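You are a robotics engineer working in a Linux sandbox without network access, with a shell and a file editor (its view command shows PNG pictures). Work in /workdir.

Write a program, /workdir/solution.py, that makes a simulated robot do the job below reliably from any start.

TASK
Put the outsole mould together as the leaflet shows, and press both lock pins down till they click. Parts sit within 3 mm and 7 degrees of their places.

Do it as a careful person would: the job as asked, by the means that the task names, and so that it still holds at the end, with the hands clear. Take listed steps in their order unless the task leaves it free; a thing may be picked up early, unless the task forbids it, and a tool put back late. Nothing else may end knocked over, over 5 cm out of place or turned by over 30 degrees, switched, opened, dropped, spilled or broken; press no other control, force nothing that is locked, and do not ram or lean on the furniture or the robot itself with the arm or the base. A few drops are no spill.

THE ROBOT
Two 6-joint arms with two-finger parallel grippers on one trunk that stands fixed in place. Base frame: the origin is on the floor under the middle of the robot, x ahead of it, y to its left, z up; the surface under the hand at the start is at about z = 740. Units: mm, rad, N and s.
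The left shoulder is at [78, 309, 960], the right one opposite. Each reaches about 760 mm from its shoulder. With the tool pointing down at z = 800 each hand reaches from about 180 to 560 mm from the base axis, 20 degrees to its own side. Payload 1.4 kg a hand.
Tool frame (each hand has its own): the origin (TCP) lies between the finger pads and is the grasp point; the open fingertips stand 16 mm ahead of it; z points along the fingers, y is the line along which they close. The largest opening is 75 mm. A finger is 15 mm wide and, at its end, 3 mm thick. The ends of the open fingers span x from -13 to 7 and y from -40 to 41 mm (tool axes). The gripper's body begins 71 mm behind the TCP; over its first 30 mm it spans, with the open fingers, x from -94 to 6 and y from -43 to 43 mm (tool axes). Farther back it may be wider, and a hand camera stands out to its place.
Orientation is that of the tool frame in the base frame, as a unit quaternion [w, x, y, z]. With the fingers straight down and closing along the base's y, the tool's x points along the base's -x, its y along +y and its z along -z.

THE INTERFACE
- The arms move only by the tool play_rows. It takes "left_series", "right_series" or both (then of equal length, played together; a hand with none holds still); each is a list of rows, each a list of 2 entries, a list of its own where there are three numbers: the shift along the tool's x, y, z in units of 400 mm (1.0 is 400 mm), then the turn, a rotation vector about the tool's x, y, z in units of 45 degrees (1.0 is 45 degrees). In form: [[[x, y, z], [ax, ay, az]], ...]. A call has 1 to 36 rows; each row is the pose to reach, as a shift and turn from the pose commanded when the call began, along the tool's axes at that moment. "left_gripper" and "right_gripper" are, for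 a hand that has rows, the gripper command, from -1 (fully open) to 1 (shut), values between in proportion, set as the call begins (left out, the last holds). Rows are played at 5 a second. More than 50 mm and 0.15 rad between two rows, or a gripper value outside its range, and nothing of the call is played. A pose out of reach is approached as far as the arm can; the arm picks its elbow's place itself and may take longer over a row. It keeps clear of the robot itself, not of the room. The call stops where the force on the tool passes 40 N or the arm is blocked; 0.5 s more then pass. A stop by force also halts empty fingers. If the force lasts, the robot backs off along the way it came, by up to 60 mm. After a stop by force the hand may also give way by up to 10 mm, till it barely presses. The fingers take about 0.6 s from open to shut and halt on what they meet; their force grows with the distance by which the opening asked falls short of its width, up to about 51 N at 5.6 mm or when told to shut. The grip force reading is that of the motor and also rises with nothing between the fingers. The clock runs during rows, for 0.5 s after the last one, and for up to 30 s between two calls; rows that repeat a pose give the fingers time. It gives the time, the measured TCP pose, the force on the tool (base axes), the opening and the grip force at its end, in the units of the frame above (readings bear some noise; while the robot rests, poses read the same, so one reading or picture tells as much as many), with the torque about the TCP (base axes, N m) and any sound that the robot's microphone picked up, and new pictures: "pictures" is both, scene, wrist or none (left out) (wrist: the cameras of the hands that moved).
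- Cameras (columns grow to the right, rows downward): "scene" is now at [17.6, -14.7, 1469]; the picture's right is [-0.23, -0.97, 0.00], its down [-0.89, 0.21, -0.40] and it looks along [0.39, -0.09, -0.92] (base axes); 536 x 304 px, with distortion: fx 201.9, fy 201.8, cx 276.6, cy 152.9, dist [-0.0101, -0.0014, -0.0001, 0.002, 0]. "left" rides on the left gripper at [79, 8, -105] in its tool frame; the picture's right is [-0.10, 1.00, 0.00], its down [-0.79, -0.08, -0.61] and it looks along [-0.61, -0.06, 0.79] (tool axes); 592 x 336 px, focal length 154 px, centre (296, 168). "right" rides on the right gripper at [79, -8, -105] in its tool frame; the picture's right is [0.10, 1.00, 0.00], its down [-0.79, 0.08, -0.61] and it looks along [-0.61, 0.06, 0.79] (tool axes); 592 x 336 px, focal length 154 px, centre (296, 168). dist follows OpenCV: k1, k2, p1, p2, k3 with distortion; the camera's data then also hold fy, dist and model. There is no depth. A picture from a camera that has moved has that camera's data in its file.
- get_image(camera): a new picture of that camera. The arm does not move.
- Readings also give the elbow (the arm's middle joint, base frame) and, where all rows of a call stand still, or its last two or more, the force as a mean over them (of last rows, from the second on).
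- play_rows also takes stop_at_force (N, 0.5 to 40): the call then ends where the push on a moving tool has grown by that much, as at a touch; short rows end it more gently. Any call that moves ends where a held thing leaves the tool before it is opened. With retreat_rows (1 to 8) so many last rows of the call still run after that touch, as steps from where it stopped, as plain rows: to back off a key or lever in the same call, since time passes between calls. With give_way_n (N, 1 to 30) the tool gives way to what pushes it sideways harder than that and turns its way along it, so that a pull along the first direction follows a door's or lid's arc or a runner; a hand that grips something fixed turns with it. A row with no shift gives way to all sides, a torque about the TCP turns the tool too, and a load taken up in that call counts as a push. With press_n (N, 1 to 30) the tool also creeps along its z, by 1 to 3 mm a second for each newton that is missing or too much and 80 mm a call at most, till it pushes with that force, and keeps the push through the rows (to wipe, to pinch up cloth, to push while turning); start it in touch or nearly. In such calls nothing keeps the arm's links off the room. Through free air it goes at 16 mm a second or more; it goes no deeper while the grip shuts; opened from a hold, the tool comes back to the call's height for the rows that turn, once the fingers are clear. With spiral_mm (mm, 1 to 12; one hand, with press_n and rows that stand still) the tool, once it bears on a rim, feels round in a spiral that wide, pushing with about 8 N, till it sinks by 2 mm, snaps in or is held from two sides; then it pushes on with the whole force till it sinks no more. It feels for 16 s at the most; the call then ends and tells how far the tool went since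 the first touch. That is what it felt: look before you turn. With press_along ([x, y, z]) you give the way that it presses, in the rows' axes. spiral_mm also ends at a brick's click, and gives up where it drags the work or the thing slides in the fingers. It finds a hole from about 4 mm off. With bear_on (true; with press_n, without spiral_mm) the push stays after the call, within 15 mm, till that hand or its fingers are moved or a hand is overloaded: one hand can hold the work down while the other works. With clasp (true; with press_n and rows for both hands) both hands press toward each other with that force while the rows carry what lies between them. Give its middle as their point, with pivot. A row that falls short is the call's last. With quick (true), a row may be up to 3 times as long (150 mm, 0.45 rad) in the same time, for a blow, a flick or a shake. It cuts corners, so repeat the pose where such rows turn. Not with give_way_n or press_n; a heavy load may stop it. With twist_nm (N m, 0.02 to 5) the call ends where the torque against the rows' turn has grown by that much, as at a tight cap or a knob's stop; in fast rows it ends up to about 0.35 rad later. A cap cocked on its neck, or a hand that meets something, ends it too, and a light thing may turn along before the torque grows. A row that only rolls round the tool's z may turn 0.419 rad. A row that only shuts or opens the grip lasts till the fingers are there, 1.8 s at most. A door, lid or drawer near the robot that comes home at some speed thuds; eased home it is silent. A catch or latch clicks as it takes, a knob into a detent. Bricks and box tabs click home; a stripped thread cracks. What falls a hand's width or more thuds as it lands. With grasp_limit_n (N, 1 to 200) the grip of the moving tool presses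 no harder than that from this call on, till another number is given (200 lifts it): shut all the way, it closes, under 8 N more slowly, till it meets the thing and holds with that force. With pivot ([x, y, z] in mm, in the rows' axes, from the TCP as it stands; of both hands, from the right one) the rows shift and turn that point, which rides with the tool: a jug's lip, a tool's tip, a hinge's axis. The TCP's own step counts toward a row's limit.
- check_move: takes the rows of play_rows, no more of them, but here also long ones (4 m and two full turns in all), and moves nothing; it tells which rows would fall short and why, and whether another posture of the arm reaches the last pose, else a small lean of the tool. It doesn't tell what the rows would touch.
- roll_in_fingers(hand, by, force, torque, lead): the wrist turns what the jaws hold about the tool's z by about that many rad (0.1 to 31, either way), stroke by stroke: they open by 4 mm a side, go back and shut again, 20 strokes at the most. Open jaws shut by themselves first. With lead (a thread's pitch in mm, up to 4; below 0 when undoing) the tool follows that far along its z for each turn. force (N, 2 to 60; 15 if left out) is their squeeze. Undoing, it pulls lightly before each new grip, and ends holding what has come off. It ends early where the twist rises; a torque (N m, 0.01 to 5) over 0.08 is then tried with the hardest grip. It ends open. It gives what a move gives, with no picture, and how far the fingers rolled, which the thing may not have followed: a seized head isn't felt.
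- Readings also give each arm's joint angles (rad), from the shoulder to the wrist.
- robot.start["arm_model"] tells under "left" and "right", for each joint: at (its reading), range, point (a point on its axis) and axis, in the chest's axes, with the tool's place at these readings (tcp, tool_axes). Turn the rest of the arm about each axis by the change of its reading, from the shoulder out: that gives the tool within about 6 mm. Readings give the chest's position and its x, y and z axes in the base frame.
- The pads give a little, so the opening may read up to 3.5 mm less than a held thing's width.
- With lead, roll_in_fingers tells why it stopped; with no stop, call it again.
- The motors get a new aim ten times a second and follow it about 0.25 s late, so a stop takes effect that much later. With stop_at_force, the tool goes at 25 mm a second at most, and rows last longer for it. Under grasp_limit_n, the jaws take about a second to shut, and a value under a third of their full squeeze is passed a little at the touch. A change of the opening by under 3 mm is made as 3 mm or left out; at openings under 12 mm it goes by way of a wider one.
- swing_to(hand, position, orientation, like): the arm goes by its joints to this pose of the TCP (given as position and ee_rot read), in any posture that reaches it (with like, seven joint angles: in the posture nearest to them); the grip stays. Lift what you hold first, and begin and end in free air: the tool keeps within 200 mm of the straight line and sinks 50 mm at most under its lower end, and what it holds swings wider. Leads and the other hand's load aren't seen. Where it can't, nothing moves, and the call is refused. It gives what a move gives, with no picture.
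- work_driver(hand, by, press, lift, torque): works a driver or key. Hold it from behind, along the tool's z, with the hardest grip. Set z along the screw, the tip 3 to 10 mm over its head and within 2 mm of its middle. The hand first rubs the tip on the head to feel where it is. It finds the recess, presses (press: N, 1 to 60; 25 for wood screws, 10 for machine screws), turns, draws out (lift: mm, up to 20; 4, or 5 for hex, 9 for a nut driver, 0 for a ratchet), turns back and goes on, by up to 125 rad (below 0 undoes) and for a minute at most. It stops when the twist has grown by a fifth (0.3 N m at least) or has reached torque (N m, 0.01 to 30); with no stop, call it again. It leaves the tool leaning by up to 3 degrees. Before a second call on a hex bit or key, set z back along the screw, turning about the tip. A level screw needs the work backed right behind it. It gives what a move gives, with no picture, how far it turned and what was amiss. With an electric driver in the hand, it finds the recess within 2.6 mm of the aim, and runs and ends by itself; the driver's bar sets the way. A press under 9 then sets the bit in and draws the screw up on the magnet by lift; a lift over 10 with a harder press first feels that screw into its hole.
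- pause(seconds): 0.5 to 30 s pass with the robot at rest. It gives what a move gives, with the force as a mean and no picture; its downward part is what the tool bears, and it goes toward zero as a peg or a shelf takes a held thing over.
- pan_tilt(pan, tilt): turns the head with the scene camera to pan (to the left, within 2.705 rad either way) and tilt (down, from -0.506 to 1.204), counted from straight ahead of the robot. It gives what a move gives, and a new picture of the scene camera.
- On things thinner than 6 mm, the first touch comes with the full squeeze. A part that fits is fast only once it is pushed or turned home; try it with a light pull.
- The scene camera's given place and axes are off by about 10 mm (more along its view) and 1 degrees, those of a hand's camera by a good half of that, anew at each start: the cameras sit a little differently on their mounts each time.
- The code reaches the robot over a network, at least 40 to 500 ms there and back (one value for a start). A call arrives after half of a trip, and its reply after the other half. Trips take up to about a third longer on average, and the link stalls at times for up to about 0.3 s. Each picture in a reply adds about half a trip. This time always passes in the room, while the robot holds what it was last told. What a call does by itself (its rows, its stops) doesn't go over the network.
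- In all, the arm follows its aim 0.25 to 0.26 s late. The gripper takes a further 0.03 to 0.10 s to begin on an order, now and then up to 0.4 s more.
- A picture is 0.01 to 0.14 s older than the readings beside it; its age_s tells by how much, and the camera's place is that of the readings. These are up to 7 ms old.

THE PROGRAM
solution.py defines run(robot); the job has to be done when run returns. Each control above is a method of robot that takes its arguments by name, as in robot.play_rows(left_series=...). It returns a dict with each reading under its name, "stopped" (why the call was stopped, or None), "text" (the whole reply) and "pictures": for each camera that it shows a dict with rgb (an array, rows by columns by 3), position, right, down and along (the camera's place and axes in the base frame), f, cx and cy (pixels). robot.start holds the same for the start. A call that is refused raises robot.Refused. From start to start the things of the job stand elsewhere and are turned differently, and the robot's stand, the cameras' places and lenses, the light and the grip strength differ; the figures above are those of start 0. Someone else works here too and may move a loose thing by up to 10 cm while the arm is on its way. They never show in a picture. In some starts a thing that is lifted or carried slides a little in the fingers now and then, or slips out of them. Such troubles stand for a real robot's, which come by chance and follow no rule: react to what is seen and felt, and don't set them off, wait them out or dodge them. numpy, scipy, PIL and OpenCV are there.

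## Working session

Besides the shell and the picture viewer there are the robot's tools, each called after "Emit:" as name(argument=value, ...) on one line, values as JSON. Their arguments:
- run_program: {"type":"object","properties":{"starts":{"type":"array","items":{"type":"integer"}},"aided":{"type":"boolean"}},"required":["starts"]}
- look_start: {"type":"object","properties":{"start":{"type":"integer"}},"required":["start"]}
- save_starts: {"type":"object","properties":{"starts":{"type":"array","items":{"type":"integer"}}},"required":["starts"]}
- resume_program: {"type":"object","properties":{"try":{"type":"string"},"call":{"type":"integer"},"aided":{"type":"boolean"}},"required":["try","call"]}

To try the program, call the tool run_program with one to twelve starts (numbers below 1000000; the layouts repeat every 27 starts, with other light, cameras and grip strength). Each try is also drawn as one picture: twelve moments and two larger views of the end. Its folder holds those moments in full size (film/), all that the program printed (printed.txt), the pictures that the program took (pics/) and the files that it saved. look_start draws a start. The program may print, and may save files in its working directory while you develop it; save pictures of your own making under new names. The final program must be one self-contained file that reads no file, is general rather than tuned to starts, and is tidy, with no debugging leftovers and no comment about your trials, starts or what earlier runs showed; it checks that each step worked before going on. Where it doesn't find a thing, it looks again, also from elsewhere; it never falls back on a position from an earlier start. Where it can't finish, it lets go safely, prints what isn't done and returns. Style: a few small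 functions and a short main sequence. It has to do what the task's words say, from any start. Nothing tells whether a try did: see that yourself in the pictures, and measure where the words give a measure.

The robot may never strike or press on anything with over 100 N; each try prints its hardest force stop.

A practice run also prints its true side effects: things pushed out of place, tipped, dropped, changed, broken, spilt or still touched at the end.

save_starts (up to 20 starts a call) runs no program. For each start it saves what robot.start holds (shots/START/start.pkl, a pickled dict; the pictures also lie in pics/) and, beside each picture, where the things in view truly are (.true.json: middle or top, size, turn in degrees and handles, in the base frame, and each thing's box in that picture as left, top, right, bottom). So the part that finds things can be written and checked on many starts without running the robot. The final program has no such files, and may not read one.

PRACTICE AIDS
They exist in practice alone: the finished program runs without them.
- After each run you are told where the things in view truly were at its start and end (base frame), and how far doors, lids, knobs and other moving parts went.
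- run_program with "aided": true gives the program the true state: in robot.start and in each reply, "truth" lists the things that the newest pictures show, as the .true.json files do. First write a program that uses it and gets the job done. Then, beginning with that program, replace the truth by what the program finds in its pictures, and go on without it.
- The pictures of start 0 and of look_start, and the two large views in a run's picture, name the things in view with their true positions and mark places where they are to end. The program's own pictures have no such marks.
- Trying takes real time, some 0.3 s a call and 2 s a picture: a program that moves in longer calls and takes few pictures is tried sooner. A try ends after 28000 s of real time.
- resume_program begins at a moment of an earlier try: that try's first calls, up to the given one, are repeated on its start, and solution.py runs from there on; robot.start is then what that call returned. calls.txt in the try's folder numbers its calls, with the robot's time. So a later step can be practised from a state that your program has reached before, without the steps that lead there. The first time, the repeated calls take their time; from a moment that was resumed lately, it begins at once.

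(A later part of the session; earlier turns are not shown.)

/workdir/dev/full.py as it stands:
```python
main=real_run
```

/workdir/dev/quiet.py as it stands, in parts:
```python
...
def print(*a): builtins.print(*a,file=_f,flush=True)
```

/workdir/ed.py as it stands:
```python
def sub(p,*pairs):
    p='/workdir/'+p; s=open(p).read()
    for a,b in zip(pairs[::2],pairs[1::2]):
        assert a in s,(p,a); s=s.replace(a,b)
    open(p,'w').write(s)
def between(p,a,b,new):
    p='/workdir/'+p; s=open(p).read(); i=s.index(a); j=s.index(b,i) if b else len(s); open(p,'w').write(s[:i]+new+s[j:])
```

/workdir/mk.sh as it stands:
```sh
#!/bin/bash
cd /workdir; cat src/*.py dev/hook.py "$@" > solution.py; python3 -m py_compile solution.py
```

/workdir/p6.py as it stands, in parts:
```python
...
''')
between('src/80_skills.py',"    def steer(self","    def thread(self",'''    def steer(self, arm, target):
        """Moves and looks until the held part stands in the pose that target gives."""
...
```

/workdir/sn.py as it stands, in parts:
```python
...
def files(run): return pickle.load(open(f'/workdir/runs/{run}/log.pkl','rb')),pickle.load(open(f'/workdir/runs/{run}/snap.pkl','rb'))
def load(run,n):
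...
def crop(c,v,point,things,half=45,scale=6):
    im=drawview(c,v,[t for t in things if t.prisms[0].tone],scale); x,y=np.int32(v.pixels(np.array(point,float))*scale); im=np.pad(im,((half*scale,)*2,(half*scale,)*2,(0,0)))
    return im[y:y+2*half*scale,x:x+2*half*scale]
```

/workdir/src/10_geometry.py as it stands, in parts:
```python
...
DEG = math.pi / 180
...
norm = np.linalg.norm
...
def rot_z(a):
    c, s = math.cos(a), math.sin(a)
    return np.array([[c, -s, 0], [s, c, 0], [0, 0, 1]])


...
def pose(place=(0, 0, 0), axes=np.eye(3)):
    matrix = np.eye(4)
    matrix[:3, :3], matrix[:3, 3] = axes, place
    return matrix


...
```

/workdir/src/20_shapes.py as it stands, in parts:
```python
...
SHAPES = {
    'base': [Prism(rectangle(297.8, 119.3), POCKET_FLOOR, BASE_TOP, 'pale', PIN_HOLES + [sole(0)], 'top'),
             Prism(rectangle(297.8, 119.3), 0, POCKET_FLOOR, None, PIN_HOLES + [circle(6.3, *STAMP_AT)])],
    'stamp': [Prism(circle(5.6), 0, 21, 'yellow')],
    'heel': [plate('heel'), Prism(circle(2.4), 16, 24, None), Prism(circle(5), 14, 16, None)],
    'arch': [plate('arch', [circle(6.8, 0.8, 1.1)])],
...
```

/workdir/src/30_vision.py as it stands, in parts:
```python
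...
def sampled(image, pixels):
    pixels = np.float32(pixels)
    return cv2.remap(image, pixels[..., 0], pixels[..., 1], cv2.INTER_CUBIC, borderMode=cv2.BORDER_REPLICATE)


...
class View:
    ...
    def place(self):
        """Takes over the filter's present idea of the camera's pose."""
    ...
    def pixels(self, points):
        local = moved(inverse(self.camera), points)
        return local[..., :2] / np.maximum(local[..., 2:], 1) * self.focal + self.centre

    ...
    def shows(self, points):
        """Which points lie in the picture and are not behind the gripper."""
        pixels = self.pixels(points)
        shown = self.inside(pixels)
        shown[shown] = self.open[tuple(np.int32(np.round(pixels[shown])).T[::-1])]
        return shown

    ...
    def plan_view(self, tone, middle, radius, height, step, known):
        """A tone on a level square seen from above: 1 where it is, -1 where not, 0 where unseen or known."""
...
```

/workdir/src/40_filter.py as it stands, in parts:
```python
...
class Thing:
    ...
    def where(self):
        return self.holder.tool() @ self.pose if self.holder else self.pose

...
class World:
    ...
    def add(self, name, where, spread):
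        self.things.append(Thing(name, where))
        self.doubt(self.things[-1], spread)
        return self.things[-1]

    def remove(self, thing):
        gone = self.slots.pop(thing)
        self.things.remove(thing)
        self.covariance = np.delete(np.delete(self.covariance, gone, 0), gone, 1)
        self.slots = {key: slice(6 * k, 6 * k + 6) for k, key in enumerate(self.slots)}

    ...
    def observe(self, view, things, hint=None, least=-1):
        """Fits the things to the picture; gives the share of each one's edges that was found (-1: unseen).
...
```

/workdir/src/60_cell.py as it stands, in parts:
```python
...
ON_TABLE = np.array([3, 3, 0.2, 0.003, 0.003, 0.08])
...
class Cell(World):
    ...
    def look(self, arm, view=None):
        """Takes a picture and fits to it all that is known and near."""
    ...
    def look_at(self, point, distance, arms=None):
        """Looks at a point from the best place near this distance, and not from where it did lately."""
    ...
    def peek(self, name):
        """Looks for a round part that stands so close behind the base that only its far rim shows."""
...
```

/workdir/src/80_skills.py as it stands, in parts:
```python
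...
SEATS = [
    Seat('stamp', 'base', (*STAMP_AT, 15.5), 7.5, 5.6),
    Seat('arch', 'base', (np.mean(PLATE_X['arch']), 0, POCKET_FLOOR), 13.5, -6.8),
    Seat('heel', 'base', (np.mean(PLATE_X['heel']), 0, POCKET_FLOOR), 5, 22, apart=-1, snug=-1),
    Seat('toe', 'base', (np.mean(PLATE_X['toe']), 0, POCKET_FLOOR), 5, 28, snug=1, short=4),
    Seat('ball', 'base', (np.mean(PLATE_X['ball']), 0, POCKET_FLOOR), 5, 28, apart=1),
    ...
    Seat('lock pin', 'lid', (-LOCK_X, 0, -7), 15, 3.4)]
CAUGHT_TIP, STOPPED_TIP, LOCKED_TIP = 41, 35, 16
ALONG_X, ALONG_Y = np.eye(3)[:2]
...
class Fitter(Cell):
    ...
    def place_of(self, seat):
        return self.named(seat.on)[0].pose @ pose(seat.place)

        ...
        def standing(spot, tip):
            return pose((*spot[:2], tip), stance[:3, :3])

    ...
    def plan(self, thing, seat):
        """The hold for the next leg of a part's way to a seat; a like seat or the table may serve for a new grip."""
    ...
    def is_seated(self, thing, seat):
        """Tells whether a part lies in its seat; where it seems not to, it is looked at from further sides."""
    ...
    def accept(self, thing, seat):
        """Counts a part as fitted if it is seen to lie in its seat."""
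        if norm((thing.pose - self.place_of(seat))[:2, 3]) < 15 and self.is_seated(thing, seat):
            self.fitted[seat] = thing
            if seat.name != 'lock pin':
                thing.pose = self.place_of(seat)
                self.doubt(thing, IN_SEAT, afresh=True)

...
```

```bash
cd /workdir && cat > e.py <<'EOF'
from ed import *
p='src/80_skills.py'
sub(p,"CAUGHT_TIP, STOPPED_TIP, LOCKED_TIP = 41, 35, 16","CAUGHT_TIP, STOPPED_TIP, LOCKED_TIP = 39.5, 35, 16",
"""        if norm((thing.pose - self.place_of(seat))[:2, 3]) < 15 and self.is_seated(thing, seat):
""","""        near = norm((thing.pose - self.place_of(seat))[:2, 3]) < 15
        if near and thing.pose[2, 2] > 0.8 and self.is_seated(thing, seat):
""")
EOF
python3 e.py; cat core.py | head -20; grep -n "peek\|stamp" runs/074_start10/out.txt | head -20; python3 - <<'EOF'
import json,glob
import numpy as np
for f in sorted(glob.glob('/workdir/shots/*/'))[:2]: print(f)
EOF
sed -n 60,100p runs/074_start10/out.txt | cut -c1-200
```

```text
import glob,pickle,sys,time
for f in sorted(glob.glob('/workdir/src/*.py')): exec(compile(open(f).read(),f,'exec'))
from mont import mont
np.set_printoptions(precision=2,suppress=True,linewidth=190)
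def drawview(world,view,things,scale=2,gain=1.3,meas=False):
    im=cv2.resize(np.clip(view.rgb[...,::-1]*gain,0,255).astype(np.uint8),None,fx=scale,fy=scale,interpolation=cv2.INTER_CUBIC)
    for t in things:
        rows,tones=world.visible_edges(view,t) if t else world.finger_edges(view)
        if not len(rows): continue
        px=view.pixels(rows[:,0]); r,n,o,c,s=world.measure(view,t,world.covariance,0)
        for (x,y),oo,cc in zip(px,o,c):
            cv2.circle(im,(int(((x+.5)*scale-.5)*16),int(((y+.5)*scale-.5)*16)),12,(0,255,0) if cc>.3 and abs(oo)<1 else (0,0,255),-1,cv2.LINE_AA,4)
    return im
def robot2world(B): return pose((0,0,-740),rot_z(90*DEG))@pose((-B[0],-B[1]-12,0))
27:[58] ===== 0 stamp t 186.0
90:[208] TROUBLE the stamp is not to be found
/workdir/shots/0/
/workdir/shots/1/
[139] look l [-401. -171. 175.] inn [-0.5 -0.5 -0.4] bas78 lid97 rac90 ven100 ven99 bus99 fra88 q3 0.0 | 
[141] look l [-372. 14. 152.] inn [-0.4 0.1 0.2] bas96 lid98 rac81 gui77 gui81 loc84 q3 -0.2 | 
[143] look l [-213. 29. 152.] inn [1.2 -0.4 0.4] bas83 lid99 rac90 gui85 gui81 loc79 q3 -0.2 | 
[145] look l [-101. -172. 174.] inn [0.2 0.1 -0.6] bas76 lid98 rac90 fra100 q3 -0.2 | 
[148] look r [220. -143. 176.] inn [-1. 0.4 1. ] bas72 lid62 fra94 bal95 fil81 arc82 hee94 q3 -0.2 | 
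[150] look r [377. -80. 167.] inn [-0. 0.3 -0.2] bas68 fra96 bal92 fil80 arc71 hee69 q3 -0.3 | 
[152] look r [287. 27. 154.] inn [0.6 -0. 0.1] bas64 toe92 q3 -0.3 | 
[154] look r [191. 42. 118.] inn [-0.8 -0.5 0. ] bas50 lid40 fra62 fil76 q3 -0.7 | 
[157] look l [-176. 45. 129.] inn [-0.7 -0.7 -0.3] bas68 lid95 fra68 q3 -0.7 | 
[160] look r [131. 59. 84.] inn [1.5 0.5 -0.3] bas60 lid39 rac50 fra69 toe82 q3 -0.4 | 
[162] look r [76. 56. 84.] inn [-0.6 -0.4 -0.1] bas69 lid31 rac47 toe70 q3 -0.4 | 
[165] look l [-33. 32. 117.] inn [1.6 -0. 0.6] bas79 fra83 q3 -0.4 | 
[167] look l [-38. 56. 83.] inn [-1.6 0.7 0.2] bas79 fra79 q3 -0.4 | 
[169] look l [-298. -111. 170.] inn [0.9 0.1 -0.1] bas84 lid98 rac72 ven99 ven100 bus95 loc76 fra83 q3 0.0 | 
[171] look l [-395. -178. 171.] inn [-0.5 0.1 -0.1] bas79 lid96 rac93 ven100 ven99 bus100 fra91 q3 0.1 | 
[173] look l [-370. 16. 154.] inn [-0. -0.1 0.1] bas93 lid98 rac84 gui71 gui81 loc78 q3 -0.2 | 
[175] look l [-213. 31. 153.] inn [0.3 -0.1 0.7] bas82 lid99 rac84 gui83 gui80 loc74 q3 -0.3 | 
[177] look l [-101. -171. 172.] inn [-0.1 -0.2 -0.8] bas75 lid97 rac90 fra100 q3 -0.2 | 
[180] look r [222. -143. 175.] inn [-0.4 0. 0.4] bas74 lid62 fra95 bal97 fil77 arc84 hee94 q3 -0.2 | 
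[182] look r [374. -80. 169.] inn [0.4 0.3 -0.2] bas67 fra95 bal89 fil76 arc77 hee47 q3 -0.3 | 
[184] look r [288. 25. 153.] inn [0. -0.1 0.2] bas64 toe96 q3 -0.3 | 
[186] look r [192. 43. 115.] inn [-0.8 -0.4 -0.1] bas54 lid44 fra62 fil76 q3 -0.7 | 
[189] look l [-176. 42. 127.] inn [-0.1 -0.7 -0.4] bas68 lid94 fra69 q3 -0.7 | 
[192] look r [139. 23. 137.] inn [-0.2 -0.2 -0.9] bas56 lid51 rac55 fra78 toe92 q3 -0.5 | 
[194] look r [86. 53. 66.] inn [1.1 0.7 0.3] bas71 toe95 q3 -0.2 | 
[198] look l [37. 45. 82.] inn [0.3 -0.1 0.4] bas83 fra84 fil70 q3 -0.4 | 
[201] look r [131. 60. 84.] inn [-0.1 -0.8 -0.4] bas59 lid39 rac54 fra68 toe81 q3 -0.4 | 
[203] look r [75. 59. 86.] inn [0.8 0.3 0.3] bas68 lid26 rac53 toe44 q3 -0.4 | 
[206] look l [-34. 34. 117.] inn [-0.3 1.3 0.7] bas79 fra83 q3 -0.4 | 
[208] look l [-37. 57. 83.] inn [-0.4 -0.7 -0.9] bas79 fra80 q3 -0.4 | 
[208] TROUBLE the stamp is not to be found
[208] == recover 74.9
[211]  glide err [0.1 0.7 -2.6] [0. -0. -0.1] F [-0.2 -1.2 -2.2] T [-37. 57.4 107.4]
```

```bash
cd /workdir && cat src/70_plan.py
```

```text
# ---------------------------------------------------------------- choosing a grip

FINGER_CORNERS = np.array([(7, 0, 16), (-8, 0, 16), (-12.8, 0, 13), (-42.6, 0, -34)])
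HANDLES = {'heel': (0, 1), 'lid': (1,), 'lock pin': (0, 1)}
PAD = np.array([0, 0, 12])
ROD_PADS = ((1, 0, 13), (-4, 0, 12), (-4, 0, 13.5), (-1, 0, 9.5), (-7, 0, 13.5), (4, 0, 13.5))
Grips = collections.namedtuple('Grips', 'tools widths costs')
Hold = collections.namedtuple('Hold', 'cost arm grip width opening start goal seat')


def closing_lines(prism, askew):
    """Middle, heading, width and cost of the lines along which the fingers meet two opposite faces."""
    loops = [prism.outline] + [hole for hole in prism.holes if np.ptp(hole) > 30]
    starts, ends = np.vstack(loops), np.vstack([np.roll(loop, -1, 0) for loop in loops])
    moments = cv2.moments(np.float32(prism.outline))
    centre = np.array([moments['m10'], moments['m01']]) / moments['m00']
    for yaw, offset in itertools.product(np.arange(0, 180, 5) * DEG, (0, -4, 4, -10, 10, -18, 18, -26, 26)):
        ahead, across = rot_z(yaw)[:2, :2].T
        before, after = (starts - centre) @ ahead - offset, (ends - centre) @ ahead - offset
        k = (before > 0) != (after > 0)
        points = starts[k] + (ends - starts)[k] * (before[k] / (before - after)[k])[:, None]
        slants = np.arctan((ends - starts)[k] @ across / (after - before)[k]) / DEG
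        order = np.argsort(points @ across)
        for first, second in {(0, 1), (len(order) - 2, len(order) - 1), (0, len(order) - 1)} if k.any() else ():
            pair = order[[first, second]]
            middle, width = points[pair].mean(0), norm(np.diff(points[pair], axis=0))
            if np.abs(slants[pair]).max() < 16 and abs(slants[pair].mean()) < askew and width < 64:
                yield middle, yaw, width, np.square(slants[pair] / 10).sum() + norm(middle - centre) / 15


@functools.lru_cache(maxsize=None)
def grips(name):
    """All the ways to hold a part, as poses of the tool in its frame."""
    found = []
    for prism in [SHAPES[name][k] for k in HANDLES.get(name, (0,))]:
        lines = closing_lines(prism, 16 if name in PLATE_X else 3)
        lines = [((0, 0), 0, 2 * prism.outline[0, 0], 0)] if name in ROUND else lines
        overlaps = [overlap for overlap in (6.5, 8.3, 10.5, 14, 18) if overlap < prism.top - prism.bottom - 1.5][-3:]
        for (middle, yaw, width, cost), pitch in itertools.product(lines, np.arange(-45, 56, 5) * DEG):
            for turn, overlap in itertools.product((0,) if name in ROUND else (0, math.pi), overlaps):
                axes = hand_axes(yaw + turn, pitch)
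                corners = FINGER_CORNERS @ axes.T
                place = np.r_[middle - (axes @ (-1, 0, 16 - overlap / 2))[:2], prism.top - overlap - corners[:, 2].min()]
                found.append((pose(place, axes), width, cost + 15 / overlap))
        if name in ROUND:
            heights = [*np.arange(max((prism.bottom + prism.top) / 2, prism.top - 12), prism.bottom + 5, -12)]
            heights += [prism.top - 3] * (name == 'vent')
            for pitch, pad in itertools.product(np.arange(40, 141, 5) * DEG, ROD_PADS):
                for axes, height in itertools.product((hand_axes(0, pitch), hand_axes(0, -pitch)), heights):
                    cost = 2 + pad[2] / 5 + (SHAPES[name][0].top - height) / 30
                    found.append((pose(UP * height - axes @ pad, axes), lines[0][2], cost))
        if name == 'stamp':
            for pitch, touching in itertools.product(np.arange(15, 41, 2.5) * DEG, (4, 5, 6.5, 8)):
                axes, pad = hand_axes(0, pitch), (7 - touching * math.sin(pitch), 0, 7)
                found.append((pose(UP * prism.top - axes @ pad, axes), lines[0][2], 100 / touching))
    return Grips(*(np.array(column) for column in zip(*found)))


class Site:
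    """What it costs each arm to hold a thing at one place, for each grip and each stance that it allows.

    A round part allows any turn about its axis. A lying rod may also be taken askew, as the pads swivel
    it into line. Collisions are looked for only when a stance is about to be chosen.
    """

    def __init__(self, cell, thing, where, seat=None):
        self.arms, self.grips, self.seat = cell.arms, grips(thing.name), seat
        self.obstacles, self.checked = cell.standing(but=thing) + [Thing(thing.name, where)], set()
        self.slack = 2.2 if thing.name in ('stamp', 'vent') else 0
        lying = abs(where[2, 2]) < 0.3
        spins = np.arange(0, 360, 15) * DEG if thing.name in ROUND else [0]
        swivels = np.array([0, -20, 20, -40, 40] if lying and where is thing.pose else [0]) * DEG
        self.stances = [(where @ pose(axes=rot_z(spin)), swivel) for swivel in swivels for spin in spins]
        tools = np.stack([swivelled(spun @ self.grips.tools, swivel) for spun, swivel in self.stances], 1)
        swivel, width = np.abs(np.repeat(swivels, len(spins))), self.grips.widths[:, None]
        pitch, tilt = np.arctan2(-tools[..., 2, 0], -tools[..., 2, 2]) / DEG, np.abs(tools[..., 2, 1])
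        usable = (tilt < (0.55 if lying else 0.15)) & (np.abs(pitch - 5) < 62) & ((swivel == 0) | (width < 12))
        if seat and seat.name == 'lock pin':
            usable &= pitch > 0
        awkward = (pitch / 30) ** 2 + (tilt / 0.2) ** 2 + 3 * (swivel > 0) + (swivel / 0.35) ** 2
        self.costs = np.full((len(self.arms), *usable.shape), np.inf, np.float32)
        for costs, arm in zip(self.costs, self.arms):
            above = raised(tools[usable], 10 + (seat.entry if seat else 15))
            costs[usable] = np.maximum(arm.strain(tools[usable]), arm.strain(above)) + awkward[usable]
        self.least = self.costs.min(2)

    def stance(self, arm, grip):
        """The tool's pose in the best stance, and the opening that this takes."""
        spun, swivel = self.stances[self.costs[arm, grip].argmin()]
        spare = 18 * abs(math.tan(swivel)) + (6 if self.seat and self.seat.on != 'lid' else 12)
        return swivelled(spun @ self.grips.tools[grip], swivel), self.grips.widths[grip] / math.cos(swivel) + spare

    def is_free(self, arm, grip):
        """Tells whether the best stance keeps its cost; the fingers may brush something only for the smallest parts."""
        best = self.costs[arm, grip].argmin()
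        if (grip, best) in self.checked:
            return True
        self.checked.add((grip, best))
        tool, opening = self.stance(arm, grip)
        room = hand_clearance([raised(tool, height) for height in (0, 10, 20, 35)], {opening}, self.obstacles)
        if room > -self.slack:
            room = min(room, hand_clearance([tool], {self.grips.widths[grip] - 1}, self.obstacles[:-1]))
        if room < 0:
            self.costs[:, grip, best] += 12 if room > -self.slack else np.inf
            self.least[:, grip] = self.costs[:, grip].min(1)
        return room >= 0

    def cheapest(self, onward):
        """The free arm and grip that cost least here and onward, and that cost."""
        while True:
            costs = self.least + onward
            arm, grip = np.unravel_index(costs.argmin(), costs.shape)
            if costs[arm, grip] == np.inf or self.is_free(arm, grip):
                return arm, grip, costs[arm, grip]


def swivelled(tools, angle):
    """The tool poses turned about the upright line through their pads."""
    pads, turned = tools[..., :3, 3] + tools[..., :3, :3] @ PAD, pose(axes=rot_z(angle)) @ tools
    turned[..., :3, 3] += pads - pads @ rot_z(angle).T
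    return turned


def first_hold(start, stopovers, goal):
    """The first hold on the cheapest way from start to goal by two stopovers at most, or None."""
    sites = [goal, *stopovers]
    while True:
        holding = np.array([site.least for site in sites])
        left, onward = np.float32([0] + [np.inf] * len(stopovers)), []
        for _ in range(3 if stopovers else 1):
            onward.append(holding + np.float32(start.grips.costs) + left[:, None, None])
            left = np.minimum(left, (holding + onward[-1].min(0)).min((1, 2)) + 1)
        here, holds = start, []
        for costs in reversed(onward):
            arm, grip, cost = here.cheapest(costs.min(0))
            there = sites[costs[:, arm, grip].argmin()]
            if cost == np.inf and here is start:
                return None
            if cost == np.inf or not there.is_free(arm, grip):
                break
            (first, opening), (last, _) = here.stance(arm, grip), there.stance(arm, grip)
            tool = start.grips.tools[grip]
            holds.append(Hold(cost, start.arms[arm], tool, start.grips.widths[grip], opening,
                              first @ inverse(tool), last @ inverse(tool), there.seat))
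            here = there
            if here is goal:
                return holds[0]


def side_room(points, things):
    """How far the points keep from the things when seen from above, up to 25 mm."""
    flat = points * (1, 1, 0) + 8 * UP
    return min(25, *(prism.distance(moved(inverse(thing.pose), flat)).min() for thing in things for prism in thing.prisms))


def free_spots(cell, thing, rest):
    """Poses in which the thing could be put down on the table, resting thus and with room round it."""
    for x, y, turn in itertools.product(range(-280, 281, 70), (-205, -160, -110, -40), np.arange(0, 360, 30) * DEG):
        where = pose((x, y, 0), rot_z(turn)) @ rest
        corners = moved(where, thing.corners)
        if turn and thing.name in ROUND and rest[2, 2] > 0.5 or corners[:, 1].min() < TABLE_FRONT + 5:
            continue
        if side_room(corners, cell.standing(thing)) > 19:
            yield where


def shifts(cell, thing):
    """The shifts that take a part past its neighbours; first those after which it is easiest to pick up."""
    def room(shift):
        return side_room(moved(thing.pose, thing.corners) + shift, cell.standing(thing))

    def cost(shift):
        where = pose(shift) @ thing.pose
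        reach = min(norm((moved(where, thing.middle) - arm.root()[:3, 3])[:2]) for arm in cell.arms)
        return min(Site(cell, thing, where).cheapest(0)[2], 30) + max(reach - 560, 0) / 3 - room(shift)

    ways = [rot_z(turn) @ (60, 0, 0) for turn in np.arange(0, 360, 20) * DEG]
    return sorted((shift for shift in ways if thing.pose[1, 3] + shift[1] > TABLE_FRONT + 30
                   and min(room(shift * share) for share in (0.3, 0.6, 1)) > 0), key=cost)


def best_stroke(cell, thing):
    """The arm, the shift, and the first and last pose of the tool for dragging a part.

    A rod would roll from under the fingertips, so they reach over it, at its thinnest part if they can.
    """
    rod = thing.name in ROUND and thing.pose[2, 2] < 0.5
    for shift in shifts(cell, thing):
        options = []
        for rank, prism in enumerate(thing.prisms[::-1] if rod else thing.prisms):
            corners = moved(thing.pose, corner_points([prism]))
            tip = corners[corners[:, 2] > corners[:, 2].max() - 0.5].mean(0) - 10 * rod * unit(shift)
            for arm, turn, pitch, rise, roll in itertools.product(cell.arms, range(-20, 21, 10), range(0, 66, 5), (0, 12), (-90, 90)):
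                axes = [hand_axes(arm.bearing(tip) + turn * DEG, lean * DEG) @ rot_z(roll * DEG)
                        for lean in (pitch, pitch - rise / 2, pitch - rise)]
                tools = np.array([pose(tip + shift * k / 2 - axes[k] @ (0, 0, 16), axes[k]) for k in range(3)])
                strain = arm.strain(np.array([raised(tools[0], 25), *tools])).max()
                options.append((strain + pitch / 10 + rise / 10 + 5 * rank, arm, tools))
        for cost, arm, tools in sorted(options, key=lambda option: option[0]):
            if (cost < np.inf and hand_clearance(raised(tools, -3), {0}, cell.standing(thing)) > 0
                    and hand_clearance([raised(tools[0], 4)], {0}, [thing]) > 0):
                return arm, shift, tools[0], tools[2]
    raise Trouble(f'no hand can reach the {thing.name}')
```

```bash
cd /workdir && cat > t_pk.py <<'EOF'
from sn import *
c,a,v=load('074_start10',84) if 84 in files('074_start10')[1] else (None,)*3
print(sorted(files('074_start10')[1])[20:60])
(st,L),S=files('074_start10')
B=None
for o in [st]+[l[2] for l in L]:
    t=o.get('truth') or []
    t=t['things'] if isinstance(t,dict) else t
    for x in t:
        if x['name']=='pouring bush' and B is None: B=np.array([x['centre'][0]+104,x['centre'][1]-324.7,740])
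for o in [st]+[l[2] for l in L]:
    t=o.get('truth') or []
    t=t['things'] if isinstance(t,dict) else t
    s=[x for x in t if x['name']=='size stamp']
    if s: print(rot_z(90*DEG)@(s[0]['centre']-B)); break
for n in sorted(S):
    c,a,v=load('074_start10',n)
    e=v.camera[:3,3]
    if abs(e[1])<150 and n>20: print(n,a.name,np.round(e),'shadow',round((59.65-e[1])*7/(e[2]-28),1))
EOF
python3 t_pk.py
```

```text
[47, 49, 51, 53, 55, 58, 60, 62, 64, 66, 69, 73, 75, 79, 82, 84, 87, 89, 92, 94, 96, 98, 100, 102, 104, 107, 109, 111, 113, 116, 119, 121, 125, 128, 130, 133, 135, 137, 139, 141]
[69.3 67.  10. ]
28 left [-388.  -82.  137.] shadow 9.1
40 left [-359. -103.  203.] shadow 6.5
42 left [-243.  -89.  199.] shadow 6.1
49 right [267. -22. 101.] shadow 7.9
53 right [381. -70. 204.] shadow 5.1
55 right [322.  20. 120.] shadow 3.0
58 left [-303.   25.  158.] shadow 1.9
64 left [-279.  -76.  203.] shadow 5.4
66 left [-152.  -86.  202.] shadow 5.9
79 right [209. -79. 204.] shadow 5.5
82 left [-173.  -69.  270.] shadow 3.7
84 left [ -71. -135.  205.] shadow 7.7
87 right [221. -30. 114.] shadow 7.3
89 right [130. -56. 115.] shadow 9.4
92 left [-146.  -34.  147.] shadow 5.5
94 left [-102.  -54.  112.] shadow 9.4
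100 left [-362. -103.  204.] shadow 6.5
102 left [-242.  -89.  199.] shadow 6.1
111 right [297. -94. 201.] shadow 6.2
113 right [321.  17. 121.] shadow 3.2
116 left [-302.   25.  160.] shadow 1.8
119 right [227. -55. 187.] shadow 5.1
121 right [ 81. -76.  74.] shadow 20.6
125 left [-81. -11.  92.] shadow 7.7
128 right [222. -29. 115.] shadow 7.1
130 right [128. -58. 113.] shadow 9.7
133 left [-145.  -33.  146.] shadow 5.5
135 left [-101.  -56.  114.] shadow 9.4
141 left [-363. -106.  203.] shadow 6.6
143 left [-243.  -88.  202.] shadow 5.9
152 right [296. -94. 204.] shadow 6.1
154 right [321.  20. 124.] shadow 2.9
157 left [-302.   28.  159.] shadow 1.7
160 right [221. -31. 113.] shadow 7.5
162 right [129. -60. 113.] shadow 9.9
165 left [-144.  -32.  146.] shadow 5.4
167 left [-102.  -54.  112.] shadow 9.5
173 left [-361. -105.  204.] shadow 6.5
175 left [-242.  -87.  202.] shadow 5.9
184 right [297. -96. 203.] shadow 6.2
186 right [322.  20. 121.] shadow 3.0
189 left [-303.   25.  158.] shadow 1.9
192 right [230. -57. 188.] shadow 5.1
194 right [ 81. -78.  73.] shadow 21.2
198 left [-81. -11.  89.] shadow 8.1
201 right [222. -29. 114.] shadow 7.2
203 right [128. -57. 114.] shadow 9.5
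206 left [-144.  -32.  147.] shadow 5.4
208 left [-102.  -53.  113.] shadow 9.3
```

```bash
cd /workdir && cat > t_pk.py <<'EOF'
from sn import *
ims=[]
for n in (79,82,87,89,92,119,125,128,130,160,162,192,198,201,203):
    c,a,view=load('074_start10',n)
    c.observe(view,[c.base])
    view.place()
    prism, wall = SHAPES['stamp'][0], c.base.extent[1]
    radius = prism.outline[0, 0]
    strip = np.mgrid[-150:150, wall:wall + 3 * radius, prism.top:prism.top + 1].reshape(3, -1).T
    val=sampled(view.tones[prism.tone], view.pixels(strip)[None])[0] * view.shows(strip)
    rim = strip[val > 0.3]
    e=view.camera[:3,3]
    print(n,np.round(e),'shadow',round((59.65-e[1])*7/(e[2]-28),1),'dist',round(norm(e-(69,67,21))),len(rim),rim.min(0) if len(rim) else '',rim.max(0) if len(rim) else '',val.max().round(2),view.shows(np.array([[69,70,21.]])))
    ims.append(crop(c,view,(69,67,21),[],20,6))
cv2.imwrite('/tmp/a.png',np.vstack([np.hstack(ims[k:k+5]) for k in range(0,15,5)]))
c,a,view=load('074_start10',84)
import types
def travel(arm,tool,w):
    raise StopIteration(arm.name,tool)
c.travel=travel
for d in (110,130):
 for x in (120,60,0,-60,-120):
  for dy in (6,10):
    c.eyes=[]
    try: c.look_at((x,59.65+dy,21),d)
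    except StopIteration as s:
        e=c.eyes[-1][0]; print(d,x,dy,s.args[0],np.round(e),'shadow',round((59.65-e[1])*7/(e[2]-28),1))
EOF
python3 t_pk.py
```

```text
79 [209. -79. 204.] shadow 5.5 dist 273 30 [66.   66.65 21.  ] [74.   70.65 21.  ] 0.97 [ True]
82 [-173.  -69.  270.] shadow 3.7 dist 373 1 [67.   67.65 21.  ] [67.   67.65 21.  ] 0.32 [ True]
87 [221. -31. 114.] shadow 7.4 dist 203 0   0.0 [ True]
89 [130. -56. 115.] shadow 9.4 dist 167 0   0.0 [ True]
92 [-146.  -34.  146.] shadow 5.5 dist 269 0   0.22 [ True]
119 [226. -56. 187.] shadow 5.1 dist 260 0   0.17 [ True]
125 [-82. -11.  92.] shadow 7.8 dist 184 0   0.11 [ True]
128 [222. -29. 115.] shadow 7.1 dist 204 0   0.0 [ True]
130 [129. -58. 112.] shadow 9.8 dist 166 0   0.0 [ True]
160 [222. -31. 113.] shadow 7.5 dist 203 0   0.0 [ True]
162 [130. -60. 113.] shadow 9.9 dist 168 0   0.0 [ True]
192 [230. -57. 187.] shadow 5.1 dist 263 0   0.2 [ True]
198 [-81. -12.  89.] shadow 8.2 dist 183 0   0.19 [ True]
201 [222. -29. 113.] shadow 7.3 dist 203 0   0.0 [ True]
203 [129. -57. 114.] shadow 9.5 dist 166 0   0.0 [ True]
110 120 6 right [170. -79. 164.] shadow 7.1
110 120 10 right [207. -21. 103.] shadow 7.5
110 60 6 right [193. -49. 136.] shadow 7.1
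110 60 10 left [-145.  -60.  179.] shadow 5.5
110 0 6 left [-141.  -40.  136.] shadow 6.5
110 0 10 left [-110.  -13.   80.] shadow 9.9
110 -60 6 left [-120.  -75.  164.] shadow 6.9
110 -60 10 left [-109.  -46.  103.] shadow 9.9
110 -120 6 left [-166.  -80.  164.] shadow 7.2
110 -120 10 left [-223.  -44.  164.] shadow 5.3
130 120 6 right [175. -93. 178.] shadow 7.1
130 120 10 right [219. -33. 114.] shadow 7.6
130 60 6 right [168. -27. 114.] shadow 7.1
130 60 10 left [-103.  -33.  147.] shadow 5.5
130 0 6 left [-154.  -50.  147.] shadow 6.5
130 0 10 left [-67. -56. 114.] shadow 9.4
130 -60 6 left [-125.  -89.  178.] shadow 6.9
130 -60 10 left [-184.  -43.  178.] shadow 4.8
130 -120 6 left [-157.  -53.  137.] shadow 7.2
130 -120 10 left [-193.  -11.   92.] shadow 7.7
```

View /tmp/a.png

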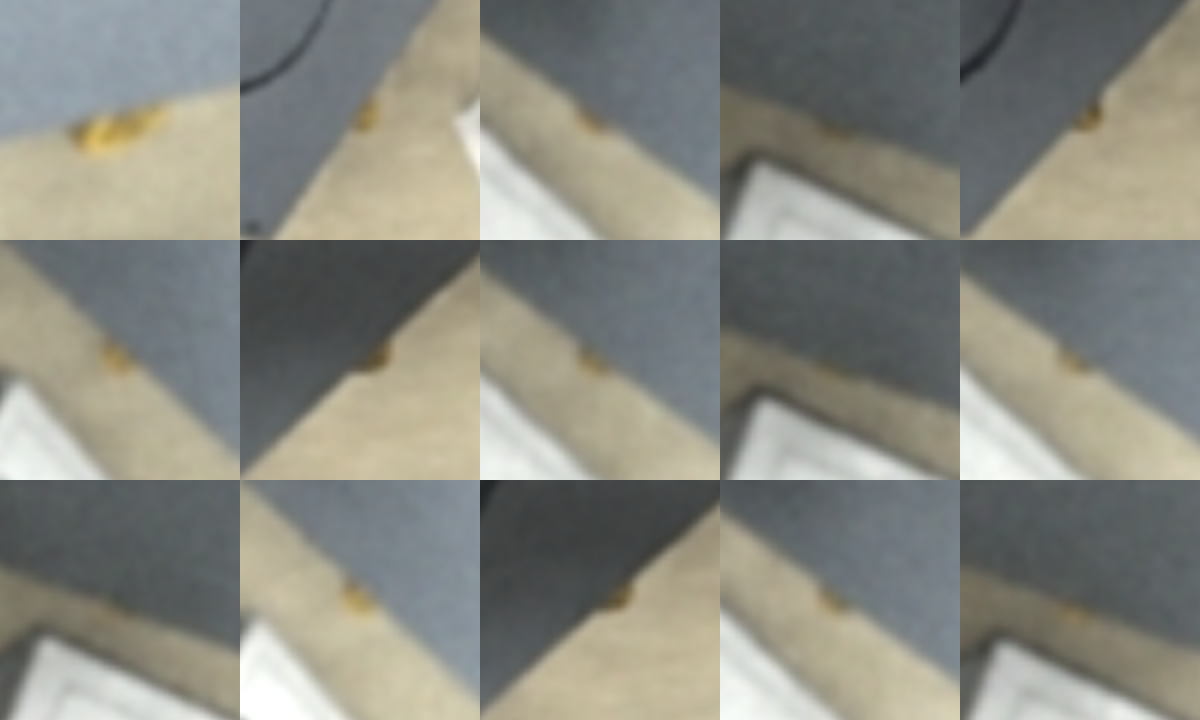

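```bash
cd /workdir && cat > t_pk.py <<'EOF'
from sn import *
ims=[]
for n in (79,82,87,89,92,119,125,128,130,160,162,192,198,201,203):
    c,a,view=load('074_start10',n)
    c.observe(view,[c.base])
    view.place()
    prism, wall = SHAPES['stamp'][0], c.base.extent[1]
    radius = prism.outline[0, 0]
    strip = np.mgrid[-150:150, wall:wall + 3 * radius, prism.top:prism.top + 1].reshape(3, -1).T
    logs=np.log(view.rgb+6); col=np.dstack([logs[...,0]-logs[...,1],logs[...,1]-logs[...,2],logs[...,1]])-np.float32([*a.table_hue,a.table_light])
    val=sampled(np.float32(col), view.pixels(strip)[None])[0]*view.shows(strip)[:,None]
    near=norm(strip[:,:2]-(69,68),axis=1)<9
    k=np.argmax(np.where(near,val[:,0]+val[:,1],-9)); k2=np.argmax(np.where(~near,val[:,0]+val[:,1],-9))
    e=view.camera[:3,3]
    b=sampled(view.tones['brown'], view.pixels(strip)[None])[0] * view.shows(strip)
    print(n,'shadow',round((59.65-e[1])*7/(e[2]-28),1),'dist',round(norm(e-(69,67,21))),val[k],strip[k,:2],'| other',val[k2],strip[k2,:2],'brown',(b[near]>.3).sum(),(b[~near]>.3).sum())
EOF
python3 t_pk.py
```

```text
79 shadow 5.5 dist 273 [ 0.12  0.49 -0.14] [70.   68.65] | other [0.01 0.01 0.01] [108.    75.65] brown 53 0
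82 shadow 3.7 dist 373 [ 0.08  0.29 -0.27] [66.   67.65] | other [ 0.07  0.17 -0.3 ] [60.   65.65] brown 59 4
87 shadow 7.4 dist 203 [ 0.06  0.12 -0.01] [70.   69.65] | other [ 0.01  0.03 -0.03] [129.    73.65] brown 0 0
89 shadow 9.4 dist 167 [ 0.04  0.07 -0.5 ] [69.   70.65] | other [ 0.    0.04 -0.25] [149.    76.65] brown 0 0
92 shadow 5.5 dist 269 [ 0.09  0.27 -0.46] [65.   68.65] | other [ 0.06  0.12 -0.45] [60.   67.65] brown 42 1
119 shadow 5.1 dist 260 [ 0.09  0.25 -0.13] [71.   67.65] | other [ 0.04  0.05 -0.18] [78.   66.65] brown 51 0
125 shadow 7.8 dist 184 [ 0.1   0.24 -0.54] [67.   69.65] | other [ 0.04  0.06 -0.37] [60.   67.65] brown 23 0
128 shadow 7.1 dist 204 [ 0.07  0.15 -0.06] [70.   69.65] | other [0.02 0.02 0.15] [62.   74.65] brown 4 0
130 shadow 9.8 dist 166 [ 0.02  0.06 -0.35] [70.   71.65] | other [ 0.01  0.03 -0.23] [148.    72.65] brown 0 0
160 shadow 7.5 dist 203 [ 0.05  0.11 -0.01] [69.   69.65] | other [ 0.01  0.03 -0.23] [149.    64.65] brown 0 0
162 shadow 9.9 dist 168 [ 0.04  0.07 -0.36] [70.   71.65] | other [ 0.01  0.02 -0.2 ] [147.    76.65] brown 0 0
192 shadow 5.1 dist 263 [ 0.09  0.26 -0.09] [71.   68.65] | other [ 0.03  0.03 -0.16] [78.   66.65] brown 44 0
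198 shadow 8.2 dist 183 [ 0.09  0.26 -0.51] [67.   69.65] | other [ 0.03  0.05 -0.46] [60.   67.65] brown 18 0
201 shadow 7.3 dist 203 [ 0.06  0.12 -0.01] [70.   69.65] | other [0.02 0.02 0.06] [129.    76.65] brown 0 0
203 shadow 9.5 dist 166 [ 0.06  0.12 -0.36] [69.   70.65] | other [ 0.02  0.02 -0.34] [144.    72.65] brown 0 0
```

```bash
cd /workdir && cat > t_pk.py <<'EOF'
from sn import *
for n in sorted(files('074_start10')[1])[12:]:
    c,a,view=load('074_start10',n)
    c.look(a,view)
    view.place()
    prism, wall = SHAPES['stamp'][0], c.base.extent[1]
    radius = prism.outline[0, 0]
    e=view.camera[:3,3]
    rim = np.argwhere(view.plan_view('brown', (0, 0), 150, prism.top, 1, c.standing()) > 0)[:, ::-1] - 150
    rim = rim[(rim[:, 1] > wall) & (rim[:, 1] < wall + 3 * radius)]
    if len(rim)>4:
        N=len(rim)
        rim = rim[rim[:, 1] > rim[:, 1].max() - 2.5]
        where = pose((rim[:, 0].mean(), max(rim[:, 1].max() + 1 - radius, wall + radius), 0))
        t=c.add('stamp',where.copy(),ON_TABLE/2); r=c.observe(view,[t])
        print(n,a.name,np.round(e),'shadow',round((59.65-e[1])*7/(e[2]-28),1),'dist',round(norm(e-(69,67,21))),N,where[:2,3],'->',t.pose[:2,3],r)
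EOF
python3 t_pk.py
```

```text
42 left [-243.  -90.  199.] shadow 6.1 dist 392 20 [66.16 65.33] -> [66.33 65.15] ([np.float64(0.14395122230052948)], np.True_)
49 right [266. -21. 102.] shadow 7.7 dist 231 18 [69.06 66.33] -> [69.02 66.28] ([-1], np.True_)
55 right [322.  20. 121.] shadow 3.0 dist 276 100 [75.63 65.33] -> [75.52 65.  ] ([np.float64(0.4)], np.True_)
58 left [-303.   24.  158.] shadow 1.9 dist 399 258 [55.22 66.33] -> [55.26 66.17] ([np.float64(0.39060663609277635)], np.True_)
66 left [-152.  -87.  202.] shadow 5.9 dist 324 49 [67.69 66.33] -> [68.03 65.92] ([np.float64(0.6490367576479912)], np.True_)
79 right [209. -79. 204.] shadow 5.5 dist 273 42 [69.06 66.33] -> [69.01 66.13] ([np.float64(0.6463852470571344)], np.True_)
82 left [-173.  -69.  270.] shadow 3.7 dist 373 38 [65.81 65.32] -> [66.13 65.04] ([np.float64(0.4093587212264538)], np.True_)
92 left [-146.  -34.  146.] shadow 5.5 dist 268 30 [66.83 65.33] -> [66.91 65.22] ([np.float64(0.21428776234388353)], np.True_)
102 left [-242.  -90.  200.] shadow 6.1 dist 391 19 [65.38 65.33] -> [65.56 65.13] ([np.float64(0.16473370790481567)], np.True_)
113 right [320.  17. 122.] shadow 3.2 dist 276 99 [75.83 65.33] -> [75.76 65.17] ([np.float64(0.4063368099076407)], np.True_)
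116 left [-303.   24.  160.] shadow 1.9 dist 399 257 [52.75 66.33] -> [52.96 65.56] ([np.float64(0.41268239319324496)], np.True_)
119 right [225. -56. 187.] shadow 5.1 dist 259 36 [70.19 66.33] -> [70.04 66.19] ([np.float64(0.19398429447954352)], np.True_)
125 left [-82. -11.  92.] shadow 7.8 dist 184 15 [65.73 65.33] -> [65.74 65.34] ([-1], np.True_)
133 left [-145.  -33.  146.] shadow 5.5 dist 267 27 [66.5  65.33] -> [66.73 65.04] ([np.float64(0.3158431529998779)], np.True_)
143 left [-242.  -88.  202.] shadow 5.9 dist 392 24 [66.41 65.33] -> [66.54 65.19] ([np.float64(0.3574954718351364)], np.True_)
154 right [320.  19. 124.] shadow 2.9 dist 276 131 [76.55 65.33] -> [76.47 65.18] ([np.float64(0.41508627831935885)], np.True_)
157 left [-303.   27.  159.] shadow 1.7 dist 398 236 [56.04 66.33] -> [56.16 66.38] ([np.float64(0.3354126993905414)], np.True_)
165 left [-143.  -32.  146.] shadow 5.5 dist 266 33 [66.52 65.33] -> [66.6  65.22] ([np.float64(0.3961475729942322)], np.True_)
175 left [-242.  -87.  203.] shadow 5.9 dist 392 32 [66.52 65.33] -> [66.67 65.14] ([np.float64(0.4217848694986767)], np.True_)
186 right [321.  20. 121.] shadow 3.0 dist 275 95 [75.64 65.33] -> [75.57 65.12] ([np.float64(0.3660841792821884)], np.True_)
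189 left [-303.   24.  158.] shadow 1.9 dist 398 244 [52.38 66.33] -> [52.57 65.79] ([np.float64(0.35513433292508123)], np.True_)
192 right [230. -57. 187.] shadow 5.1 dist 262 28 [70.76 65.33] -> [70.55 65.17] ([np.float64(0.20446688478643243)], np.True_)
198 left [-81. -12.  89.] shadow 8.2 dist 183 9 [66.67 65.33] -> [66.67 65.34] ([-1], np.True_)
206 left [-144.  -31.  147.] shadow 5.3 dist 266 39 [66.76 65.33] -> [66.99 65.03] ([np.float64(0.4380436956882477)], np.True_)
```

```bash
cd /workdir && cat > e.py <<'EOF'
from ed import *
between('src/60_cell.py',"    def peek(self, name):",None,'''    def peek(self, name):
        """Looks for a round part that stands so close behind the base that only its shaded far rim shows."""
        prism, wall = SHAPES[name][0], self.base.extent[1]
        radius, spots, self.eyes = prism.outline[0, 0], [], []
        for x in (100, 50, 0, -50, -100):
            view = self.look_at((x, wall + 10, prism.top), 170)
            rim = np.argwhere(view.plan_view('brown', (0, 0), 150, prism.top, 1, self.standing()) > 0)[:, ::-1] - 150
            rim = rim[(rim[:, 1] > wall) & (rim[:, 1] < wall + 3 * radius)]
            if len(rim) > 8:
                rim = rim[rim[:, 1] > rim[:, 1].max() - 2.5]
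                spots.append((rim[:, 0].mean(), max(rim[:, 1].max() + 1.5 - radius, wall + radius), 0))
        if spots:
            self.missing.remove(name)
            self.add(name, pose(np.median(spots, 0)), ON_TABLE / 2)
''')
EOF
python3 e.py; cat > t_pk.py <<'EOF'
from sn import *
c,a,view=load('074_start10',84)
def travel(arm,tool,w):
    raise StopIteration(arm.name,tool)
c.travel=travel
c.eyes=[]
for d in (150,170,190):
 c.eyes=[]
 for x in (100,50,0,-50,-100):
    try: c.look_at((x,59.65+10,21),d)
    except StopIteration as s:
        c.arm=[a for a in c.arms if a.name==s.args[0]][0]
        e=c.eyes[-1][0]; print(d,x,s.args[0],np.round(e),'shadow',round((59.65-e[1])*7/(e[2]-28),1),'dist',round(norm(e-(69,67,21))))
c,a,view=load('074_start10',84)
c.fitted={}
for y in (65.5,66.5,67.5):
    t=c.add('stamp',pose((68,y,0)),ON_TABLE/2)
    h=c.plan(t,SEATS[0])
    print(y,h and (h.arm.name,h.cost,np.round(h.start@h.grip,2),h.opening,h.seat,h.goal[:3,3]))
    c.remove(t)
EOF
python3 t_pk.py
```

```text
150 100 right [144. -48. 103.] shadow 10.0 dist 160
150 50 right [117. -74. 125.] shadow 9.7 dist 182
150 0 left [-75. -71. 125.] shadow 9.4 dist 224
150 -50 left [-100.  -45.  103.] shadow 9.8 dist 219
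150 -100 left [-227.  -61.  192.] shadow 5.2 dist 365
170 100 right [150. -63. 114.] shadow 10.0 dist 179
170 50 right [110. -59. 114.] shadow 9.7 dist 162
170 0 right [ 85. -84. 136.] shadow 9.3 dist 190
170 -50 left [-107.  -61.  114.] shadow 9.8 dist 237
170 -100 left [-207.  -40.  164.] shadow 5.1 dist 329
190 100 left [-111.  -50.  179.] shadow 5.1 dist 267
190 50 left [-111.  -35.  147.] shadow 5.6 dist 242
190 0 left [-75. -71. 125.] shadow 9.4 dist 224
190 -50 left [-209.  -70.  219.] shadow 4.7 dist 368
190 -100 left [-217.  -51.  178.] shadow 5.1 dist 347
65.5 ('right', np.float32(49.15081), array([[-0.  , -1.  ,  0.  , 68.  ],
       [-0.84,  0.  ,  0.54, 65.38],
       [-0.54,  0.  , -0.84, 29.22],
       [ 0.  ,  0.  ,  0.  ,  1.  ]]), np.float64(23.33960940882563), Seat(name='stamp', on='base', place=(-10.3, 1.1, 15.5), entry=7.5, half=5.6, apart=0, snug=0, short=0), array([-10.3,   1.1,  15.5]))
66.5 ('right', np.float32(50.982536), array([[-0.  , -1.  ,  0.  , 68.  ],
       [-0.84,  0.  ,  0.54, 66.38],
       [-0.54,  0.  , -0.84, 29.22],
       [ 0.  ,  0.  ,  0.  ,  1.  ]]), np.float64(23.33960940882563), Seat(name='stamp', on='base', place=(-10.3, 1.1, 15.5), entry=7.5, half=5.6, apart=0, snug=0, short=0), array([-10.3,   1.1,  15.5]))
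67.5 ('right', np.float32(43.07699), array([[ 0.22, -0.97, -0.14, 68.03],
       [-0.81, -0.26,  0.52, 67.38],
       [-0.54,  0.  , -0.84, 29.22],
       [ 0.  ,  0.  ,  0.  ,  1.  ]]), np.float64(23.33960940882563), Seat(name='stamp', on='base', place=(-10.3, 1.1, 15.5), entry=7.5, half=5.6, apart=0, snug=0, short=0), array([-10.3,   1.1,  15.5]))
```

```bash
cd /workdir && cat > t_pk.py <<'EOF'
from sn import *
def travel(arm,tool,w):
    raise StopIteration(arm.name,tool)
for run,n in (('074_start10',84),('074_start15',58),('074_start17',58)):
 n=min(k for k in files(run)[1] if k>=n)
 c,a,view=load(run,n)
 c.travel=travel
 for d,z,dy in ((200,18,10),(240,21,10),(240,15,10),(170,15,10)):
  c.eyes=[]; out=[]
  for x in (100,50,0,-50,-100):
    try: c.look_at((x,59.65+dy,z),d)
    except StopIteration as s:
        c.arm=[a for a in c.arms if a.name==s.args[0]][0]
        e=c.eyes[-1][0]; out.append(f"{s.args[0][0]}{np.int32(e)} s{(59.65-e[1])*7/(e[2]-28):.1f}")
  print(d,z,dy,*out)
EOF
python3 t_pk.py
```

```text
200 18 10 r[219 -47 127] s7.5 r[178 -37 127] s6.9 r[162 -48 149] s6.2 l[-181  -45  181] s4.8 l[-147  -68  154] s7.1
240 21 10 r[246 -73 212] s5.0 l[-118  -40  152] s5.6 l[ -94 -107  152] s9.4 l[-203  -65  212] s4.7 l[-221  -55  184] s5.2
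240 15 10 r[246 -73 206] s5.2 l[-118  -40  146] s5.9 l[-162  -53  206] s4.4 l[-181  -45  178] s4.9 l[-221  -55  178] s5.4
170 15 10 r[240 -67 199] s5.2 l[-139  -53  162] s5.9 l[-203  -84  254] s4.5 l[-197  -60  199] s4.9 l[-206  -40  158] s5.4
200 18 10 r[141 -70 154] s7.2 r[113 -93 181] s7.0 r[169 -69 222] s4.6 r[113 -46 149] s6.1 l[-223  -42  127] s7.2
240 21 10 r[216 -61 184] s5.4 r[176 -51 184] s5.0 r[157 -59 212] s4.5 r[113 -46 152] s6.0 r[ 99 -52 173] s5.4
240 15 10 r[216 -61 178] s5.6 r[176 -51 178] s5.1 r[157 -59 206] s4.7 r[152 -73 247] s4.3 r[ 99 -52 167] s5.6
170 15 10 r[201 -44 158] s5.6 r[192 -66 199] s5.2 r[152 -55 199] s4.7 r[158 -77 254] s4.3 r[ 92 -48 162] s5.6
200 18 10 r[196 -36 209] s3.7 r[104 -63 209] s4.7 r[114 -20 154] s4.4 r[ 95 -27 181] s4.0 l[-211  -24  154] s4.6
240 21 10 r[142 -67 212] s4.8 r[178 -49 184] s4.8 r[137 -38 184] s4.4 r[117 -41 152] s5.7 r[ 74 -30 152] s5.1
240 15 10 r[196 -36 206] s3.8 r[173 -44 238] s3.4 r[137 -38 178] s4.5 r[ 95 -27 178] s4.0 r[115 -53 247] s3.6
170 15 10 r[184 -23 182] s3.8 r[188  38 107] s1.9 r[154  47  81] s1.5 r[ 77 -15 158] s4.0 l[-240   44  107] s1.3
```

```bash
cd /workdir && cat > e.py <<'EOF'
from ed import *
sub('src/60_cell.py',"view = self.look_at((x, wall + 10, prism.top), 170)","view = self.look_at((x, wall + 10, prism.top - 6), 170)")
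EOF
python3 e.py; ./mk.sh dev/full.py; cat an.py | head -40
```

```text
import sys,re
for run in sys.argv[1:]:
    print('##',run); cur=None; out=[]; n0=0
    for l in open(f'/workdir/runs/{run}/out.txt'):
        m=re.match(r'\[(\d+)\] (.*)',l)
        if not m: out.append(l.strip()[:100]); continue
        n,t=int(m[1]),m[2]
        if t.startswith('===== done'):
            e=re.search(r'err \[(.*?)\].*tilt (\d+)',t); continue
        if t.startswith('====='): out.append(f"\n{n}:{re.sub(r' t [0-9.]+','',t[6:])}")
        elif t.startswith('== plan'):
            h=re.search(r'\| (\w) c([\d.]+) w(\d+) p(\S+).*-> (\w+)',t); out.append(f'{h[1]}c{float(h[2]):.0f}w{h[3]}p{h[4]}'+('>T' if h[5]=='None' else ''))
        elif t.startswith('== sunk'): out.append('ok' if 'True' in t else f'x@{n}')
        elif t.startswith('== seated False'): out.append(f'UNSEATED@{n}')
        elif t.startswith('== slid'): out.append(f'slid@{n}')
        elif t.startswith('TROUBLE'): out.append(f'<{n} {t[8:60]}>')
        elif t.startswith('== drag '): out.append(f'DRAG@{n}')
        elif t.startswith('STOPPED'): out.append(f'STOP@{n}')
        elif t.startswith('== catch'): out.append(f'catch@{n}')
        elif t.startswith('== caught'): out.append(re.sub(r'.*\] (?=[GVL])','',t))
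        elif t.startswith('== pressed'): out.append(f'pressed@{n} '+t.split()[2]+' '+re.sub(r'.*tilt \d+','',t))
        elif t.startswith('SOUND heard'): out.append(f'({t[13:30]})')
    print(' '.join(out).replace(' \n',' | '))
```

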